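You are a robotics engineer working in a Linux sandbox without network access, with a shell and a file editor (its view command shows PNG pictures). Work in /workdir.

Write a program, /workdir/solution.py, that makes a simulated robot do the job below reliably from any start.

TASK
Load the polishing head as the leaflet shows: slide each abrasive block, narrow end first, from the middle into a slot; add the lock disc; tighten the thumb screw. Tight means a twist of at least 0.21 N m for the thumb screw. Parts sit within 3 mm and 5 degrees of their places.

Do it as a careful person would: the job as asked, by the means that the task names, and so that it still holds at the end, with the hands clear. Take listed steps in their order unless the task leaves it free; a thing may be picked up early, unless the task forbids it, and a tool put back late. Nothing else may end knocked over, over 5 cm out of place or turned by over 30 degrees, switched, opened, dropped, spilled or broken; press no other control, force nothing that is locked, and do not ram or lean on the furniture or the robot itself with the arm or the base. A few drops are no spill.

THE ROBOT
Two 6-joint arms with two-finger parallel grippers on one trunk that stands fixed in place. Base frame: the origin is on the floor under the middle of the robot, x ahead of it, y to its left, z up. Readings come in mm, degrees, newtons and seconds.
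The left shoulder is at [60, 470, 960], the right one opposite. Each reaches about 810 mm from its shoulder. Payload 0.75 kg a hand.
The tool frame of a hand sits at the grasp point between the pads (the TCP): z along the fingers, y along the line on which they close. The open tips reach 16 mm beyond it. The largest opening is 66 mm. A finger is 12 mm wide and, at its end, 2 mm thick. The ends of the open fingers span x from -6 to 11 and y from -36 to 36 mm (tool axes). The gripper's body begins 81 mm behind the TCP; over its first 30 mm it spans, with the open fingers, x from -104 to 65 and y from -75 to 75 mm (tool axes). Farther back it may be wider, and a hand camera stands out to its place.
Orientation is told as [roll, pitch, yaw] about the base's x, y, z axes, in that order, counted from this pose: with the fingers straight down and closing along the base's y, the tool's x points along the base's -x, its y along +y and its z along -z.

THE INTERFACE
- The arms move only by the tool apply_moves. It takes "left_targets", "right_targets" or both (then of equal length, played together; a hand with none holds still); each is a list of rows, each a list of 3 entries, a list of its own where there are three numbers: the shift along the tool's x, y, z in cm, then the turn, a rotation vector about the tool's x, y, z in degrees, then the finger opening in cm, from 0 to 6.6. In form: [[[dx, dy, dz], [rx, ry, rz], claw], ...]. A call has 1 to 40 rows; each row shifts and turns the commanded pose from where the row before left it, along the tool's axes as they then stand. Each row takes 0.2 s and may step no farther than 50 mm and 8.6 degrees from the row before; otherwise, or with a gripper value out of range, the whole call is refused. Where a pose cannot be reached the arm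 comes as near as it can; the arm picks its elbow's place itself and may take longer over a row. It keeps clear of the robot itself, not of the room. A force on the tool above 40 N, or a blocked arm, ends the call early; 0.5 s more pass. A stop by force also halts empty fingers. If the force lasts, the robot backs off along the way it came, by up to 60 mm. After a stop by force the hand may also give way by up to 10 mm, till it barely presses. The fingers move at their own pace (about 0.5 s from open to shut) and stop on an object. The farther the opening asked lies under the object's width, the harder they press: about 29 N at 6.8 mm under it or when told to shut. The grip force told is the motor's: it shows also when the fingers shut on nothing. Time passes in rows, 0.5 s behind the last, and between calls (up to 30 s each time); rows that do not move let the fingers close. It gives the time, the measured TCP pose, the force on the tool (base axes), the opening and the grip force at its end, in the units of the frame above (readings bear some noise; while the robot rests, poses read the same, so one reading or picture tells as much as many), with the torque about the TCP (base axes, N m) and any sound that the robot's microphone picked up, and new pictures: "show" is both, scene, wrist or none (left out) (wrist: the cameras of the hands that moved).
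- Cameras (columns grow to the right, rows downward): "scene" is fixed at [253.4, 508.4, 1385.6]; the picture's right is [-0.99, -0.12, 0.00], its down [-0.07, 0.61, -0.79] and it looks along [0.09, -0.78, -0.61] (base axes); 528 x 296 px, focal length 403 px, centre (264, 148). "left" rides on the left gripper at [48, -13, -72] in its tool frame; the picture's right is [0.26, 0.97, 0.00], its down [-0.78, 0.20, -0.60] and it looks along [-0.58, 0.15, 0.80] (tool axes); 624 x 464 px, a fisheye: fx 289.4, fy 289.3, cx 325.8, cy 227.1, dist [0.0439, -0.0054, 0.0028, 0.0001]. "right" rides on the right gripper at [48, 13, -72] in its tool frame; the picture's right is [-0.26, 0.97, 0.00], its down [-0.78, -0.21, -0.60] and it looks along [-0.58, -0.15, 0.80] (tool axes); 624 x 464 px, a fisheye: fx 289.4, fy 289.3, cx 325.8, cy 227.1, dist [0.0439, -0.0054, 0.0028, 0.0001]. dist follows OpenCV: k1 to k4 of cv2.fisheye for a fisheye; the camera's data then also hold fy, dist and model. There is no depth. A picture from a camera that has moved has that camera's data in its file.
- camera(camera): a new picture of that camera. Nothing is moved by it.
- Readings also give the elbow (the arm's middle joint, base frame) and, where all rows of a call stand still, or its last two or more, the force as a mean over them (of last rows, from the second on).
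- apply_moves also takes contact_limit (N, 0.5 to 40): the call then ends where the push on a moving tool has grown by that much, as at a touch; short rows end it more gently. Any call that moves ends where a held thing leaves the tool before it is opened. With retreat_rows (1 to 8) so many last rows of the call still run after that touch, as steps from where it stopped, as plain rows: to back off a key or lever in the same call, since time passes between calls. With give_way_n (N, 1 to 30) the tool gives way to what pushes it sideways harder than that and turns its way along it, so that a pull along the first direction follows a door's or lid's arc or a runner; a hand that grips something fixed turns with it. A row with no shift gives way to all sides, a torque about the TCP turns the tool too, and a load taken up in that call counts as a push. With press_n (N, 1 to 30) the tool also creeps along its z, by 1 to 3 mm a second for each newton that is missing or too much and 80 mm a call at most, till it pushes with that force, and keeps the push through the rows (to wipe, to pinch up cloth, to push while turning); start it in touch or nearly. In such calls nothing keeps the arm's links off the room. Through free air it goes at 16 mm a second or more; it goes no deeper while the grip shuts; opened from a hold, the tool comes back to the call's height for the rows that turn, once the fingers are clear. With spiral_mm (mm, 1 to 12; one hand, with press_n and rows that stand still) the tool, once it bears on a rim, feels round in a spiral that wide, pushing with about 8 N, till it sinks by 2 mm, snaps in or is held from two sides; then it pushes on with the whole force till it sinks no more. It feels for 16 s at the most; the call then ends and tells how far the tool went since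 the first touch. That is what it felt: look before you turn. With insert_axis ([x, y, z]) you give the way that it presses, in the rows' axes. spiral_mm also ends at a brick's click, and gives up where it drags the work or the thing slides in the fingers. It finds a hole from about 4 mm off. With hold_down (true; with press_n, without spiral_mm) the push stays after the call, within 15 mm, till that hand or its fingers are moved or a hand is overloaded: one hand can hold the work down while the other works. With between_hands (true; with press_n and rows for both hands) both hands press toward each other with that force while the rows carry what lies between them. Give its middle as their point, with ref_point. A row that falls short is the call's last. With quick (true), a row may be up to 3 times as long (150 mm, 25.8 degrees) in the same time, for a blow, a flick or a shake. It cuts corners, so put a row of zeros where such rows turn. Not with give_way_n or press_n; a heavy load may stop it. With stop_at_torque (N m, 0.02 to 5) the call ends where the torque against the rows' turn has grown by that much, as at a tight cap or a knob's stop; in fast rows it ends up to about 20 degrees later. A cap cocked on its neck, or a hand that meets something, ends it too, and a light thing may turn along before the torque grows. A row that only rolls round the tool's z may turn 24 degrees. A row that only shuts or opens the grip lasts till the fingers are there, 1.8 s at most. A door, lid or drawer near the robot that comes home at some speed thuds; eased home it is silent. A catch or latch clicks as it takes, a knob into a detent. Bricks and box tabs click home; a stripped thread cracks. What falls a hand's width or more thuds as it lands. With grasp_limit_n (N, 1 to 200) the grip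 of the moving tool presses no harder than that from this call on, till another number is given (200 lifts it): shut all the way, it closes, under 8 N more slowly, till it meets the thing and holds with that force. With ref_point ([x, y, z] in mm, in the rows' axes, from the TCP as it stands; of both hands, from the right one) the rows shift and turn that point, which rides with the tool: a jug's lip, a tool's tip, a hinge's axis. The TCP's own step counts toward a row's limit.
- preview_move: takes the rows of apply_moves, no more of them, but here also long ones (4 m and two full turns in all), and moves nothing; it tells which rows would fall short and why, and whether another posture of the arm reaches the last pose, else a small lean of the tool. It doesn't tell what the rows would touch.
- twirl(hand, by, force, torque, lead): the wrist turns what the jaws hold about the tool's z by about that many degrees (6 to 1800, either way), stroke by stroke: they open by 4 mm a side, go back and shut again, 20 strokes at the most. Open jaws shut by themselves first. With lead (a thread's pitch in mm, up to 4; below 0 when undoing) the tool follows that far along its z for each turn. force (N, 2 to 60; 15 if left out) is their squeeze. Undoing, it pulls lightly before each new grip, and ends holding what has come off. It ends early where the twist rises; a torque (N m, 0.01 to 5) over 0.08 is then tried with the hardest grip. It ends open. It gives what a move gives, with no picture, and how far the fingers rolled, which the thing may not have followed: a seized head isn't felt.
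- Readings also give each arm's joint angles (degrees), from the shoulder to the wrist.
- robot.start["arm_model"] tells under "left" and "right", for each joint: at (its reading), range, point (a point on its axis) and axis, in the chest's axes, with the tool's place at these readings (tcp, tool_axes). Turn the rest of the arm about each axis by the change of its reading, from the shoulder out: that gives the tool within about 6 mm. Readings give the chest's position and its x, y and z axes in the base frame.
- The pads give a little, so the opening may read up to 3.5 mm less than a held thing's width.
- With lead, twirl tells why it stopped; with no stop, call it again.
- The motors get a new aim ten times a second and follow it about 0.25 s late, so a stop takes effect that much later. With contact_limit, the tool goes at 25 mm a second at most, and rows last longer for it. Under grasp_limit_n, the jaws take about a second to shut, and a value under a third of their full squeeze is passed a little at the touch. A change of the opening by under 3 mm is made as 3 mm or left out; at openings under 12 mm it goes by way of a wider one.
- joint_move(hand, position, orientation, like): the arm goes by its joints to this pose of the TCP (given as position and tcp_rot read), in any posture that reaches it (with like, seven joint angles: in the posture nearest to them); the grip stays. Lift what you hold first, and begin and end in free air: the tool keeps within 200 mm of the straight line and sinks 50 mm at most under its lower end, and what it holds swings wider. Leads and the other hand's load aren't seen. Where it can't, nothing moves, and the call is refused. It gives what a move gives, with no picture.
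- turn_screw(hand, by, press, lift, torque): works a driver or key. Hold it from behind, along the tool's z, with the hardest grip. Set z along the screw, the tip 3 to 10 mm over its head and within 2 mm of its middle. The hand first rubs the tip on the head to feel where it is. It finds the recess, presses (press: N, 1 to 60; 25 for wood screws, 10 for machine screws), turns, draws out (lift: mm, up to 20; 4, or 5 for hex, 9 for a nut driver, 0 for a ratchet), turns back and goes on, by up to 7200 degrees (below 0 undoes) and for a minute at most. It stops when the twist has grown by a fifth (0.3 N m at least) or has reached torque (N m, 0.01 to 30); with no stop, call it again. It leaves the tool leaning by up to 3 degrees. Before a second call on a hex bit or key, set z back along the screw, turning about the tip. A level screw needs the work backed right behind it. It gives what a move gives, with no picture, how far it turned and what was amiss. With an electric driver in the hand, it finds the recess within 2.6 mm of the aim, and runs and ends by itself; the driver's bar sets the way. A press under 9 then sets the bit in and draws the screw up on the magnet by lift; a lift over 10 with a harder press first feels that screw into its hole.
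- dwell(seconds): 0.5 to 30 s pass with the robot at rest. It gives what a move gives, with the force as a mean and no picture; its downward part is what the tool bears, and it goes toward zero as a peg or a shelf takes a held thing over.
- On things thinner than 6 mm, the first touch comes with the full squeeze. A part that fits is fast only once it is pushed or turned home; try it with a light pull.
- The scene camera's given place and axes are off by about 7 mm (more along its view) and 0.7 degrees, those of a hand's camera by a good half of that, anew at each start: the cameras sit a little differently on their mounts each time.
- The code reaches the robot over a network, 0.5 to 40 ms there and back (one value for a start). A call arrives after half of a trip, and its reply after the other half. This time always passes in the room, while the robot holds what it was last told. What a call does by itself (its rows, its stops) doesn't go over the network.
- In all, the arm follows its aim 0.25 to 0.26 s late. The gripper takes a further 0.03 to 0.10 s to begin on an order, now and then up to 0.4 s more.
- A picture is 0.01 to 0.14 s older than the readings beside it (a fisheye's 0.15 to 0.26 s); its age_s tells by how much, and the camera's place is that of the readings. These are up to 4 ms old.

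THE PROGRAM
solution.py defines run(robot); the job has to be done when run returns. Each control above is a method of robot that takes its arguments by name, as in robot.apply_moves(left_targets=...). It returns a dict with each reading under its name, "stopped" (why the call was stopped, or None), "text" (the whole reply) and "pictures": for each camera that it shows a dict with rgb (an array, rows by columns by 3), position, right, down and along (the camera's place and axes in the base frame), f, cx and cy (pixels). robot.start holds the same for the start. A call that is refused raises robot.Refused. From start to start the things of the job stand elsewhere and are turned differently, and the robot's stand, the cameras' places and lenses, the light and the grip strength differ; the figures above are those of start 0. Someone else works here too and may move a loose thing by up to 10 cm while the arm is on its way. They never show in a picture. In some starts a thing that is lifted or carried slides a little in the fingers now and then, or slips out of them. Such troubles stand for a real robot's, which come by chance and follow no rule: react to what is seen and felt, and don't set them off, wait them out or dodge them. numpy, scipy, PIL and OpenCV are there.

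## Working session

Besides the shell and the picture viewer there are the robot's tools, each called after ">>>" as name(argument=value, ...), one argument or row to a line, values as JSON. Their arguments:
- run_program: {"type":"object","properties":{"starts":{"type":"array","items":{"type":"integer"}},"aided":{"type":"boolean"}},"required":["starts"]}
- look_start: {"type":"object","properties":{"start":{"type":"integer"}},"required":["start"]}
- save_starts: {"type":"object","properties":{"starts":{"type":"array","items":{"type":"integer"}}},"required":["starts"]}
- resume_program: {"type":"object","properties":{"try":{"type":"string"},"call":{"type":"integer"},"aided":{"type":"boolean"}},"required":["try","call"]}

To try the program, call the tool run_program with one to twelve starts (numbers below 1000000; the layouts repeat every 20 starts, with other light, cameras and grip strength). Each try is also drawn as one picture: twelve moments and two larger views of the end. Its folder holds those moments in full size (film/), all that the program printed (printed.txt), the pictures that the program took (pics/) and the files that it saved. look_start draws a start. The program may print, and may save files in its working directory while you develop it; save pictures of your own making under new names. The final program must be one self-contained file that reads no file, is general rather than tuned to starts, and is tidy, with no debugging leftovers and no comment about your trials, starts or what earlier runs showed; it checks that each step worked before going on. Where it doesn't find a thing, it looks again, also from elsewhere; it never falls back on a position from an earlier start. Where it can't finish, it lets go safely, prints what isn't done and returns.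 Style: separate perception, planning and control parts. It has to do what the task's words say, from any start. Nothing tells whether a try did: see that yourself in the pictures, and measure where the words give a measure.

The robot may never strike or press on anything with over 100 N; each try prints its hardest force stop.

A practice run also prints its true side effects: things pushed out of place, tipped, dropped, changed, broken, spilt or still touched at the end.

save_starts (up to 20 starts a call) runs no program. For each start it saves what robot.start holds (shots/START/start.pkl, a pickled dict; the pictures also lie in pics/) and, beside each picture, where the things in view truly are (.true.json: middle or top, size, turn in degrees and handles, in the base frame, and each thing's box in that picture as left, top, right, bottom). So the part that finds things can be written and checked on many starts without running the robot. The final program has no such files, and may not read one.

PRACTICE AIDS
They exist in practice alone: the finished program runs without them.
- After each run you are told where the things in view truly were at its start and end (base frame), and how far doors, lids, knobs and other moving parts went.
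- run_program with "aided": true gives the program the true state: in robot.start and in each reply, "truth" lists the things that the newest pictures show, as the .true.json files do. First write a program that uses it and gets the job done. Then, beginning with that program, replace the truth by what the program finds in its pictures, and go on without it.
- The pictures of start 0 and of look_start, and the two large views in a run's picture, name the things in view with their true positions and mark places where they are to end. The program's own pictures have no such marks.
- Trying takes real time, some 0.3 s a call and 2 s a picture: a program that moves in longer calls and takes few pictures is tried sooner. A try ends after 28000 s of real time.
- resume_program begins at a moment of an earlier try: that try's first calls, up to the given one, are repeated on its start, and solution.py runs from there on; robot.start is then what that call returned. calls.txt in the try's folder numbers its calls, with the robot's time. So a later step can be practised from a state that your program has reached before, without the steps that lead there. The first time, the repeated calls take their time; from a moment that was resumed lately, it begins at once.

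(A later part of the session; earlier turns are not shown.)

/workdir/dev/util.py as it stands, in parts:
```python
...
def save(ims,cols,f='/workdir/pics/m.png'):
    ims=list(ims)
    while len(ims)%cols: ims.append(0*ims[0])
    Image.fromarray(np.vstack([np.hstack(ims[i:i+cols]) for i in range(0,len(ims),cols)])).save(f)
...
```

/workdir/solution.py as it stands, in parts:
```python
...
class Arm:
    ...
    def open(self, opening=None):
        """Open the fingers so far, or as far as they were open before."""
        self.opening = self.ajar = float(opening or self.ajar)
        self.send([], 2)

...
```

>>> run_program(
  starts=[92,95,96,97,98,153,154,185,112,115,117,118],
)

```text
start 92: the program ran to its end; ended at 972 s after 474 calls; force stops 0; side effects: none; picture: runs/056_start92/film.png
truly, at the start (base frame, mm): abrasive block middle [351.0, 149.0, 740.0], turned -83.0 degrees; abrasive block middle [313.0, 35.0, 740.0], turned 135.0 degrees; abrasive block middle [300.0, -49.0, 740.0], turned -102.0 degrees; abrasive block middle [302.0, -112.0, 740.0], turned -94.0 degrees; abrasive block middle [299.0, -211.0, 740.0], turned 22.0 degrees; abrasive block middle [442.0, -263.0, 740.0], turned -109.0 degrees; lock disc middle [429.0, 57.0, 729.0], turned -3.0 degrees; thumb screw middle [457.0, 179.0, 744.0], turned -95.0 degrees; polishing head middle [475.0, -110.0, 746.0], turned -90.0 degrees; screw holder middle [457.0, 179.0, 734.0], turned -92.0 degrees; laid stone strip middle [553.0, 102.0, 728.0], turned 44.0 degrees; laid stone strip middle [566.0, 154.0, 728.0], turned -46.0 degrees; laid stone strip middle [555.0, 207.0, 728.0], turned 44.0 degrees; laid stone strip middle [577.0, 101.0, 728.0], turned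 44.0 degrees
truly, at the end (base frame, mm): abrasive block middle [418.0, -144.0, 784.0], turned -151.0 degrees; abrasive block middle [418.0, -76.0, 784.0], turned 150.0 degrees; abrasive block middle [476.0, -44.0, 784.0], turned 90.0 degrees; abrasive block middle [533.0, -143.0, 784.0], turned -30.0 degrees; abrasive block middle [533.0, -77.0, 784.0], turned 30.0 degrees; abrasive block middle [475.0, -176.0, 784.0], turned -90.0 degrees; lock disc middle [475.0, -110.0, 773.0], turned 87.0 degrees; thumb screw middle [475.0, -110.0, 779.0], turned -157.0 degrees; broken stone strip middle [533.0, 478.0, 724.0], turned -28.0 degrees; laid stone strip middle [571.0, 364.0, 728.0], turned -46.0 degrees; laid stone strip middle [558.0, 312.0, 728.0], turned 44.0 degrees; laid stone strip middle [595.0, 364.0, 728.0], turned -46.0 degrees; laid stone strip middle [581.0, 312.0, 728.0], turned 44.0 degrees; screw holder middle [457.0, 179.0, 734.0], turned -92.0 degrees; polishing head middle [475.0, -110.0, 746.0], turned -90.0 degrees; laid stone strip middle [618.0, 363.0, 728.0], turned -46.0 degrees
The thumb screw is tight at 0.43 N m

start 95: the program ran to its end; ended at 989 s after 473 calls; force stops 0; side effects: none; picture: runs/056_start95/film.png
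truly, at the start (base frame, mm): abrasive block middle [357.0, 106.0, 740.0], turned -48.0 degrees; abrasive block middle [357.0, -12.0, 740.0], turned -14.0 degrees; abrasive block middle [360.0, -81.0, 740.0], turned -14.0 degrees; abrasive block middle [343.0, -148.0, 740.0], turned 9.0 degrees; abrasive block middle [352.0, -236.0, 740.0], turned 116.0 degrees; abrasive block middle [569.0, -305.0, 740.0], turned 2.0 degrees; lock disc middle [467.0, 1.0, 729.0], turned -93.0 degrees; thumb screw middle [457.0, 118.0, 744.0], turned -94.0 degrees; polishing head middle [525.0, -160.0, 746.0], turned -90.0 degrees; screw holder middle [457.0, 118.0, 734.0], turned -91.0 degrees; leaflet middle [797.0, -192.0, 853.0], turned -91.0 degrees
truly, at the end (base frame, mm): abrasive block middle [467.0, -193.0, 784.0], turned -150.0 degrees; abrasive block middle [583.0, -193.0, 784.0], turned -30.0 degrees; abrasive block middle [467.0, -127.0, 784.0], turned 150.0 degrees; abrasive block middle [526.0, -94.0, 784.0], turned 90.0 degrees; abrasive block middle [583.0, -127.0, 784.0], turned 30.0 degrees; abrasive block middle [525.0, -227.0, 784.0], turned -90.0 degrees; lock disc middle [525.0, -160.0, 773.0], turned -126.0 degrees; thumb screw middle [525.0, -160.0, 779.0], turned -177.0 degrees; polishing head middle [525.0, -160.0, 746.0], turned -90.0 degrees
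The thumb screw is tight at 0.32 N m

start 96: the program ran to its end; ended at 1085 s after 509 calls; force stops 0; side effects: none; picture: runs/056_start96/film.png
truly, at the start (base frame, mm): abrasive block middle [350.0, 116.0, 740.0], turned -67.0 degrees; abrasive block middle [350.0, 46.0, 740.0], turned 39.0 degrees; abrasive block middle [381.0, -52.0, 740.0], turned -79.0 degrees; abrasive block middle [384.0, -143.0, 740.0], turned -63.0 degrees; abrasive block middle [339.0, -259.0, 740.0], turned 2.0 degrees; abrasive block middle [429.0, -318.0, 740.0], turned 140.0 degrees; lock disc middle [482.0, 4.0, 729.0], turned -93.0 degrees; thumb screw middle [490.0, 96.0, 744.0], turned -79.0 degrees; screw holder middle [490.0, 96.0, 734.0], turned -76.0 degrees; polishing head middle [525.0, -160.0, 746.0], turned -90.0 degrees; laid stone strip middle [603.0, 52.0, 728.0], turned 44.0 degrees; laid stone strip middle [605.0, 157.0, 728.0], turned 44.0 degrees; laid stone strip middle [616.0, 104.0, 728.0], turned -46.0 degrees; laid stone strip middle [627.0, 51.0, 728.0], turned 44.0 degrees; laid stone strip middle [629.0, 156.0, 728.0], turned 44.0 degrees; laid stone strip middle [618.0, 209.0, 728.0], turned -46.0 degrees
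truly, at the end (base frame, mm): abrasive block middle [468.0, -194.0, 784.0], turned -150.0 degrees; abrasive block middle [468.0, -126.0, 784.0], turned 150.0 degrees; abrasive block middle [582.0, -126.0, 784.0], turned 30.0 degrees; abrasive block middle [525.0, -94.0, 784.0], turned 90.0 degrees; abrasive block middle [525.0, -226.0, 784.0], turned -89.0 degrees; abrasive block middle [583.0, -193.0, 784.0], turned -30.0 degrees; lock disc middle [526.0, -159.0, 773.0], turned -64.0 degrees; thumb screw middle [525.0, -160.0, 779.0], turned -47.0 degrees; broken stone strip middle [583.0, 428.0, 724.0], turned -28.0 degrees; polishing head middle [525.0, -160.0, 746.0], turned -90.0 degrees
The thumb screw is tight at 0.38 N m

start 97: the program ran to its end; ended at 916 s after 438 calls; force stops 0; side effects: none; picture: runs/056_start97/film.png
truly, at the start (base frame, mm): abrasive block middle [242.0, 129.0, 740.0], turned -71.0 degrees; abrasive block middle [245.0, 61.0, 740.0], turned 9.0 degrees; abrasive block middle [261.0, -34.0, 740.0], turned -60.0 degrees; abrasive block middle [239.0, -142.0, 740.0], turned -61.0 degrees; abrasive block middle [256.0, -221.0, 740.0], turned -38.0 degrees; abrasive block middle [349.0, -249.0, 740.0], turned 6.0 degrees; lock disc middle [358.0, 50.0, 729.0], turned -90.0 degrees; thumb screw middle [338.0, 159.0, 744.0], turned -104.0 degrees; screw holder middle [338.0, 159.0, 734.0], turned -101.0 degrees; polishing head middle [425.0, -110.0, 746.0], turned -90.0 degrees; laid stone strip middle [503.0, 102.0, 728.0], turned 44.0 degrees; leaflet middle [709.0, -145.0, 853.0], turned -90.0 degrees; laid stone strip middle [516.0, 154.0, 728.0], turned -46.0 degrees; laid stone strip middle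 [527.0, 101.0, 728.0], turned 44.0 degrees; laid stone strip middle [505.0, 207.0, 728.0], turned 44.0 degrees; laid stone strip middle [540.0, 153.0, 728.0], turned -46.0 degrees
truly, at the end (base frame, mm): abrasive block middle [368.0, -144.0, 784.0], turned -150.0 degrees; abrasive block middle [368.0, -76.0, 784.0], turned 150.0 degrees; abrasive block middle [483.0, -143.0, 784.0], turned -30.0 degrees; abrasive block middle [482.0, -76.0, 784.0], turned 30.0 degrees; abrasive block middle [426.0, -44.0, 784.0], turned 90.0 degrees; abrasive block middle [425.0, -177.0, 784.0], turned -90.0 degrees; lock disc middle [425.0, -110.0, 773.0], turned -120.0 degrees; thumb screw middle [425.0, -110.0, 779.0], turned -97.0 degrees; broken stone strip middle [483.0, 478.0, 724.0], turned -28.0 degrees; laid stone strip middle [521.0, 364.0, 728.0], turned -46.0 degrees; laid stone strip middle [508.0, 312.0, 728.0], turned 44.0 degrees; laid stone strip middle [545.0, 364.0, 728.0], turned -46.0 degrees; laid stone strip middle [531.0, 312.0, 728.0], turned 44.0 degrees; laid stone strip middle [568.0, 363.0, 728.0], turned -46.0 degrees; polishing head middle [425.0, -110.0, 746.0], turned -90.0 degrees; screw holder middle [338.0, 159.0, 734.0], turned -101.0 degrees
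The thumb screw is tight at 0.36 N m

start 98: the program ran to its end; ended at 1230 s after 588 calls; force stops 0; side effects: none; picture: runs/056_start98/film.png
truly, at the start (base frame, mm): abrasive block middle [362.0, 114.0, 740.0], turned -54.0 degrees; abrasive block middle [379.0, -20.0, 740.0], turned -142.0 degrees; abrasive block middle [357.0, -98.0, 740.0], turned -88.0 degrees; abrasive block middle [359.0, -187.0, 740.0], turned -58.0 degrees; abrasive block middle [338.0, -327.0, 740.0], turned -111.0 degrees; abrasive block middle [426.0, -327.0, 740.0], turned 25.0 degrees; lock disc middle [478.0, 4.0, 729.0], turned -81.0 degrees; thumb screw middle [479.0, 115.0, 744.0], turned -85.0 degrees; polishing head middle [525.0, -160.0, 746.0], turned -90.0 degrees; screw holder middle [479.0, 115.0, 734.0], turned -82.0 degrees; leaflet middle [799.0, -195.0, 853.0], turned -88.0 degrees
truly, at the end (base frame, mm): abrasive block middle [583.0, -127.0, 784.0], turned 30.0 degrees; abrasive block middle [583.0, -193.0, 784.0], turned -30.0 degrees; abrasive block middle [526.0, -227.0, 784.0], turned -90.0 degrees; abrasive block middle [467.0, -193.0, 784.0], turned -150.0 degrees; abrasive block middle [526.0, -94.0, 784.0], turned 90.0 degrees; abrasive block middle [468.0, -126.0, 784.0], turned 150.0 degrees; lock disc middle [525.0, -160.0, 773.0], turned -166.0 degrees; thumb screw middle [525.0, -160.0, 779.0], turned -151.0 degrees; polishing head middle [525.0, -160.0, 746.0], turned -90.0 degrees
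Setback: the right arm was stopped: stopped in row 10 (right hand): the held thing left the tool; the commanded pose is now the measured one
Setback: the right arm was stopped: stopped in row 7 (right hand): the held thing left the tool; the commanded pose is now the measured one
Setback: the right arm was stopped: stopped in row 8 (right hand): the held thing left the tool; the commanded pose is now the measured one
The thumb screw is tight at 0.40 N m

start 153: the program ran to its end; ended at 1068 s after 517 calls; force stops 0; side effects: none; picture: runs/056_start153/film.png
truly, at the start (base frame, mm): abrasive block middle [367.0, 95.0, 740.0], turned -70.0 degrees; abrasive block middle [333.0, 20.0, 740.0], turned 22.0 degrees; abrasive block middle [359.0, -124.0, 740.0], turned -89.0 degrees; abrasive block middle [329.0, -195.0, 740.0], turned -165.0 degrees; abrasive block middle [370.0, -291.0, 740.0], turned 29.0 degrees; abrasive block middle [480.0, -323.0, 740.0], turned 14.0 degrees; lock disc middle [458.0, 0.0, 729.0], turned -90.0 degrees; thumb screw middle [473.0, 139.0, 744.0], turned -83.0 degrees; polishing head middle [525.0, -160.0, 746.0], turned -90.0 degrees; screw holder middle [473.0, 139.0, 734.0], turned -80.0 degrees; laid stone strip middle [603.0, 52.0, 728.0], turned 44.0 degrees; laid stone strip middle [616.0, 104.0, 728.0], turned -46.0 degrees; laid stone strip middle [605.0, 157.0, 728.0], turned 44.0 degrees; laid stone strip middle [627.0, 51.0, 728.0], turned 44.0 degrees; laid stone strip middle [640.0, 104.0, 728.0], turned -46.0 degrees; laid stone strip middle [629.0, 157.0, 728.0], turned 44.0 degrees
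truly, at the end (base frame, mm): abrasive block middle [467.0, -193.0, 784.0], turned -150.0 degrees; abrasive block middle [468.0, -126.0, 784.0], turned 150.0 degrees; abrasive block middle [583.0, -193.0, 784.0], turned -30.0 degrees; abrasive block middle [526.0, -93.0, 784.0], turned 90.0 degrees; abrasive block middle [582.0, -126.0, 784.0], turned 30.0 degrees; abrasive block middle [525.0, -226.0, 784.0], turned -90.0 degrees; lock disc middle [524.0, -160.0, 773.0], turned -61.0 degrees; thumb screw middle [525.0, -160.0, 779.0], turned -43.0 degrees; broken stone strip middle [583.0, 429.0, 724.0], turned -28.0 degrees; polishing head middle [525.0, -160.0, 746.0], turned -90.0 degrees
The thumb screw is tight at 0.35 N m

start 154: the program ran to its end; ended at 1265 s after 614 calls; force stops 0; side effects: none; picture: runs/056_start154/film.png
truly, at the start (base frame, mm): abrasive block middle [361.0, 152.0, 740.0], turned -76.0 degrees; abrasive block middle [351.0, 76.0, 740.0], turned 126.0 degrees; abrasive block middle [354.0, -28.0, 740.0], turned -123.0 degrees; abrasive block middle [384.0, -114.0, 740.0], turned -99.0 degrees; abrasive block middle [346.0, -284.0, 740.0], turned -113.0 degrees; abrasive block middle [460.0, -256.0, 740.0], turned -102.0 degrees; lock disc middle [458.0, 50.0, 729.0], turned -90.0 degrees; thumb screw middle [443.0, 156.0, 744.0], turned -68.0 degrees; screw holder middle [443.0, 156.0, 734.0], turned -65.0 degrees; polishing head middle [525.0, -110.0, 746.0], turned -90.0 degrees; laid stone strip middle [603.0, 102.0, 728.0], turned 44.0 degrees; laid stone strip middle [616.0, 154.0, 728.0], turned -46.0 degrees; laid stone strip middle [605.0, 207.0, 728.0], turned 44.0 degrees; laid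 stone strip middle [627.0, 101.0, 728.0], turned 44.0 degrees; laid stone strip middle [640.0, 153.0, 728.0], turned -46.0 degrees; laid stone strip middle [629.0, 206.0, 728.0], turned 44.0 degrees
truly, at the end (base frame, mm): abrasive block middle [467.0, -143.0, 784.0], turned -150.0 degrees; abrasive block middle [582.0, -76.0, 784.0], turned 30.0 degrees; abrasive block middle [468.0, -76.0, 784.0], turned 150.0 degrees; abrasive block middle [526.0, -44.0, 784.0], turned 90.0 degrees; abrasive block middle [525.0, -177.0, 784.0], turned -90.0 degrees; abrasive block middle [583.0, -143.0, 784.0], turned -30.0 degrees; lock disc middle [525.0, -110.0, 773.0], turned -71.0 degrees; thumb screw middle [525.0, -110.0, 779.0], turned -35.0 degrees
Setback: the right arm was stopped: stopped in row 9 (right hand): the held thing left the tool; the commanded pose is now the measured one
Setback: the right arm was stopped: stopped in row 7 (right hand): the held thing left the tool; the commanded pose is now the measured one
Setback: the right arm was stopped: stopped in row 7 (right hand): the held thing left the tool; the commanded pose is now the measured one
The thumb screw is tight at 0.45 N m

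start 185: the program ran to its end; ended at 1336 s after 646 calls; force stops 0; side effects: none; picture: runs/056_start185/film.png
truly, at the start (base frame, mm): abrasive block middle [393.0, 186.0, 740.0], turned -69.0 degrees; abrasive block middle [360.0, 100.0, 740.0], turned 29.0 degrees; abrasive block middle [373.0, -9.0, 740.0], turned 3.0 degrees; abrasive block middle [330.0, -74.0, 740.0], turned -82.0 degrees; abrasive block middle [346.0, -269.0, 740.0], turned 156.0 degrees; abrasive block middle [364.0, -192.0, 740.0], turned -54.0 degrees; lock disc middle [462.0, 55.0, 729.0], turned -83.0 degrees; thumb screw middle [472.0, 181.0, 744.0], turned -78.0 degrees; screw holder middle [472.0, 181.0, 734.0], turned -75.0 degrees; laid stone strip middle [605.0, 207.0, 728.0], turned 44.0 degrees; laid stone strip middle [603.0, 102.0, 728.0], turned 44.0 degrees; laid stone strip middle [616.0, 154.0, 728.0], turned -46.0 degrees; laid stone strip middle [629.0, 206.0, 728.0], turned 44.0 degrees; laid stone strip middle [627.0, 101.0, 728.0], turned 44.0 degrees; laid stone strip middle [618.0, 259.0, 728.0], turned -46.0 degrees; laid stone strip middle [640.0, 153.0, 728.0], turned -46.0 degrees
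truly, at the end (base frame, mm): abrasive block middle [582.0, -76.0, 784.0], turned 30.0 degrees; abrasive block middle [468.0, -77.0, 784.0], turned 150.0 degrees; abrasive block middle [467.0, -143.0, 784.0], turned -150.0 degrees; abrasive block middle [525.0, -176.0, 784.0], turned -89.0 degrees; abrasive block middle [526.0, -44.0, 784.0], turned 90.0 degrees; abrasive block middle [583.0, -143.0, 784.0], turned -30.0 degrees; lock disc middle [525.0, -109.0, 773.0], turned -44.0 degrees; thumb screw middle [525.0, -110.0, 779.0], turned -140.0 degrees; broken stone strip middle [583.0, 478.0, 724.0], turned -28.0 degrees; screw holder middle [474.0, 180.0, 734.0], turned -75.0 degrees; laid stone strip middle [621.0, 364.0, 728.0], turned -46.0 degrees
Setback: the right arm was stopped: stopped in row 8 (right hand): the held thing left the tool; the commanded pose is now the measured one
Setback: the screw holder has left the fingers
The thumb screw is tight at 0.39 N m

start 112: the program ran to its end; ended at 1051 s after 518 calls; force stops 0; side effects: none; picture: runs/056_start112/film.png
truly, at the start (base frame, mm): abrasive block middle [351.0, 149.0, 740.0], turned -83.0 degrees; abrasive block middle [313.0, 35.0, 740.0], turned 135.0 degrees; abrasive block middle [300.0, -49.0, 740.0], turned -102.0 degrees; abrasive block middle [302.0, -112.0, 740.0], turned -94.0 degrees; abrasive block middle [299.0, -211.0, 740.0], turned 22.0 degrees; abrasive block middle [442.0, -263.0, 740.0], turned -109.0 degrees; lock disc middle [429.0, 57.0, 729.0], turned -3.0 degrees; thumb screw middle [457.0, 179.0, 744.0], turned -95.0 degrees; polishing head middle [475.0, -110.0, 746.0], turned -90.0 degrees; screw holder middle [457.0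, 179.0, 734.0], turned -92.0 degrees; laid stone strip middle [553.0, 102.0, 728.0], turned 44.0 degrees
truly, at the end (base frame, mm): abrasive block middle [417.0, -143.0, 784.0], turned -150.0 degrees; abrasive block middle [533.0, -143.0, 784.0], turned -30.0 degrees; abrasive block middle [418.0, -76.0, 784.0], turned 150.0 degrees; abrasive block middle [475.0, -176.0, 784.0], turned -90.0 degrees; abrasive block middle [533.0, -77.0, 784.0], turned 30.0 degrees; abrasive block middle [476.0, -44.0, 784.0], turned 90.0 degrees; lock disc middle [475.0, -110.0, 773.0], turned -92.0 degrees; thumb screw middle [475.0, -110.0, 779.0], turned -159.0 degrees; broken stone strip middle [533.0, 478.0, 724.0], turned -28.0 degrees; laid stone strip middle [571.0, 364.0, 728.0], turned -46.0 degrees; laid stone strip middle [558.0, 312.0, 728.0], turned 44.0 degrees; laid stone strip middle [595.0, 364.0, 728.0], turned -46.0 degrees; laid stone strip middle [581.0, 312.0, 728.0], turned 44.0 degrees; screw holder middle [457.0, 179.0, 734.0], turned -92.0 degrees; polishing head middle [475.0, -110.0, 746.0], turned -90.0 degrees; laid stone strip middle [618.0, 363.0, 728.0], turned -46.0 degrees
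The thumb screw is tight at 0.44 N m

start 115: the program ran to its end; ended at 1015 s after 492 calls; force stops 0; side effects: none; picture: runs/056_start115/film.png
truly, at the start (base frame, mm): abrasive block middle [357.0, 106.0, 740.0], turned -48.0 degrees; abrasive block middle [357.0, -12.0, 740.0], turned -14.0 degrees; abrasive block middle [360.0, -81.0, 740.0], turned -14.0 degrees; abrasive block middle [343.0, -148.0, 740.0], turned 9.0 degrees; abrasive block middle [352.0, -236.0, 740.0], turned 116.0 degrees; abrasive block middle [569.0, -305.0, 740.0], turned 2.0 degrees; lock disc middle [467.0, 1.0, 729.0], turned -93.0 degrees; thumb screw middle [457.0, 118.0, 744.0], turned -94.0 degrees; polishing head middle [525.0, -160.0, 746.0], turned -90.0 degrees; screw holder middle [457.0, 118.0, 734.0], turned -91.0 degrees; laid stone strip middle [603.0, 52.0, 728.0], turned 44.0 degrees; laid stone strip middle [605.0, 157.0, 728.0], turned 44.0 degrees; laid stone strip middle [616.0, 104.0, 728.0], turned -46.0 degrees; laid stone strip middle [627.0, 51.0, 728.0], turned 44.0 degrees; laid stone strip middle [629.0, 156.0, 728.0], turned 44.0 degrees; laid stone strip middle [640.0, 103.0, 728.0], turned -46.0 degrees
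truly, at the end (base frame, mm): abrasive block middle [468.0, -194.0, 784.0], turned -150.0 degrees; abrasive block middle [526.0, -94.0, 784.0], turned 90.0 degrees; abrasive block middle [583.0, -193.0, 784.0], turned -30.0 degrees; abrasive block middle [525.0, -226.0, 784.0], turned -90.0 degrees; abrasive block middle [467.0, -127.0, 784.0], turned 150.0 degrees; abrasive block middle [583.0, -127.0, 784.0], turned 30.0 degrees; lock disc middle [525.0, -160.0, 773.0], turned 178.0 degrees; thumb screw middle [525.0, -160.0, 779.0], turned 158.0 degrees; broken stone strip middle [583.0, 428.0, 724.0], turned -28.0 degrees; polishing head middle [525.0, -160.0, 746.0], turned -90.0 degrees
The thumb screw is tight at 0.39 N m

start 117: the program ran to its end; ended at 930 s after 444 calls; force stops 0; side effects: none; picture: runs/056_start117/film.png
truly, at the start (base frame, mm): abrasive block middle [242.0, 129.0, 740.0], turned -71.0 degrees; abrasive block middle [245.0, 61.0, 740.0], turned 9.0 degrees; abrasive block middle [261.0, -34.0, 740.0], turned -60.0 degrees; abrasive block middle [239.0, -142.0, 740.0], turned -61.0 degrees; abrasive block middle [256.0, -221.0, 740.0], turned -38.0 degrees; abrasive block middle [349.0, -249.0, 740.0], turned 6.0 degrees; lock disc middle [358.0, 50.0, 729.0], turned -90.0 degrees; thumb screw middle [338.0, 159.0, 744.0], turned -104.0 degrees; screw holder middle [338.0, 159.0, 734.0], turned -101.0 degrees; laid stone strip middle [503.0, 102.0, 728.0], turned 44.0 degrees; polishing head middle [425.0, -110.0, 746.0], turned -90.0 degrees; laid stone strip middle [527.0, 101.0, 728.0], turned 44.0 degrees; laid stone strip middle [516.0, 154.0, 728.0], turned -46.0 degrees; laid stone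 strip middle [505.0, 207.0, 728.0], turned 44.0 degrees; laid stone strip middle [551.0, 101.0, 728.0], turned 44.0 degrees; laid stone strip middle [540.0, 153.0, 728.0], turned -46.0 degrees
truly, at the end (base frame, mm): abrasive block middle [367.0, -143.0, 784.0], turned -150.0 degrees; abrasive block middle [368.0, -76.0, 784.0], turned 150.0 degrees; abrasive block middle [483.0, -143.0, 784.0], turned -30.0 degrees; abrasive block middle [482.0, -76.0, 784.0], turned 30.0 degrees; abrasive block middle [425.0, -44.0, 784.0], turned 90.0 degrees; abrasive block middle [425.0, -176.0, 784.0], turned -90.0 degrees; lock disc middle [425.0, -109.0, 773.0], turned -120.0 degrees; thumb screw middle [425.0, -110.0, 779.0], turned 4.0 degrees; broken stone strip middle [483.0, 478.0, 724.0], turned -28.0 degrees; laid stone strip middle [521.0, 364.0, 728.0], turned -46.0 degrees; laid stone strip middle [508.0, 312.0, 728.0], turned 44.0 degrees; laid stone strip middle [545.0, 364.0, 728.0], turned -46.0 degrees; laid stone strip middle [531.0, 312.0, 728.0], turned 44.0 degrees; nail brush middle [595.0, 505.0, 737.0], turned -98.0 degrees; laid stone strip middle [568.0, 363.0, 728.0], turned -46.0 degrees; polishing head middle [425.0, -110.0, 746.0], turned -90.0 degrees
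The thumb screw is tight at 0.37 N m

start 118: the program ran to its end; ended at 1010 s after 474 calls; force stops 0; side effects: none; picture: runs/056_start118/film.png
truly, at the start (base frame, mm): abrasive block middle [362.0, 114.0, 740.0], turned -54.0 degrees; abrasive block middle [379.0, -20.0, 740.0], turned -142.0 degrees; abrasive block middle [357.0, -98.0, 740.0], turned -88.0 degrees; abrasive block middle [359.0, -187.0, 740.0], turned -58.0 degrees; abrasive block middle [338.0, -327.0, 740.0], turned -111.0 degrees; abrasive block middle [426.0, -327.0, 740.0], turned 25.0 degrees; lock disc middle [478.0, 4.0, 729.0], turned -81.0 degrees; thumb screw middle [479.0, 115.0, 744.0], turned -85.0 degrees; polishing head middle [525.0, -160.0, 746.0], turned -90.0 degrees; screw holder middle [479.0, 115.0, 734.0], turned -82.0 degrees
truly, at the end (base frame, mm): abrasive block middle [467.0, -193.0, 784.0], turned -150.0 degrees; abrasive block middle [583.0, -127.0, 784.0], turned 30.0 degrees; abrasive block middle [468.0, -126.0, 784.0], turned 150.0 degrees; abrasive block middle [583.0, -193.0, 784.0], turned -30.0 degrees; abrasive block middle [526.0, -94.0, 784.0], turned 90.0 degrees; abrasive block middle [525.0, -226.0, 784.0], turned -90.0 degrees; lock disc middle [526.0, -160.0, 773.0], turned 14.0 degrees; thumb screw middle [525.0, -160.0, 779.0], turned -88.0 degrees; broken stone strip middle [583.0, 428.0, 724.0], turned -28.0 degrees; polishing head middle [525.0, -160.0, 746.0], turned -90.0 degrees
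The thumb screw is tight at 0.38 N m
```

```bash
cd /workdir; cmp solution.py runs/056_start185/solution.py && cmp solution.py runs/055_start81/solution.py && echo same; grep -c "left the" runs/05[56]_*/printed.txt | grep -v ":0"; cat runs/05[56]_*/printed.txt | grep -o "at 0\.[0-9]* N m" | sort | sed -n '1p;$p'; cd dev; OMP_NUM_THREADS=1 python - <<'E'
from util import *
import glob
fs=sorted(glob.glob('/workdir/runs/056_start185/pics/*.png'))[-48:]
ims=[]
for f in fs:
    im=np.array(Image.open(f).convert('RGB'))
    im=cv2.resize((255*(im/255.)**.7).astype('uint8'),None,fx=.38,fy=.38,interpolation=cv2.INTER_AREA)
    cv2.putText(im,f.split('/')[-1][:-4],(4,14),0,.45,(255,255,0),1);ims.append(im)
save(ims,8)
E
```

```text
same
runs/055_start86/printed.txt:2
runs/056_start154/printed.txt:3
runs/056_start185/printed.txt:2
runs/056_start98/printed.txt:3
at 0.32 N m
at 0.48 N m
```

View /workdir/pics/m.png

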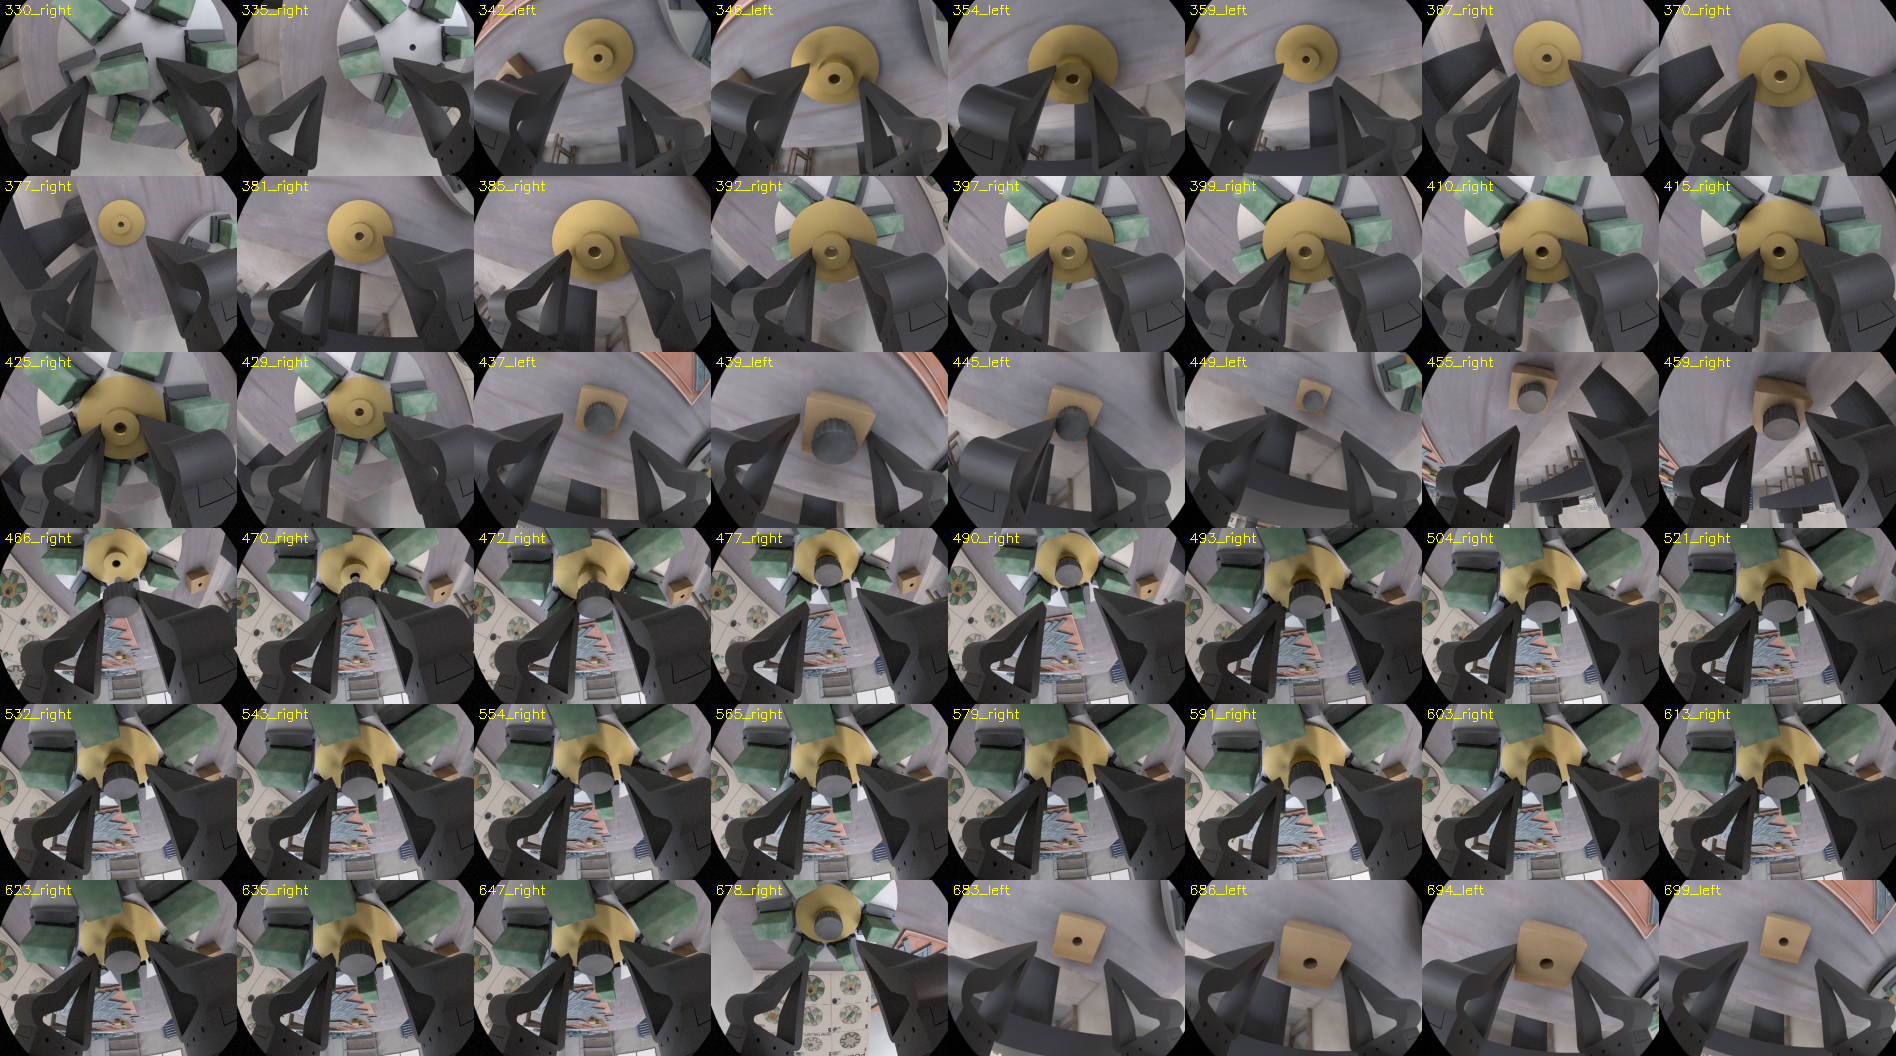

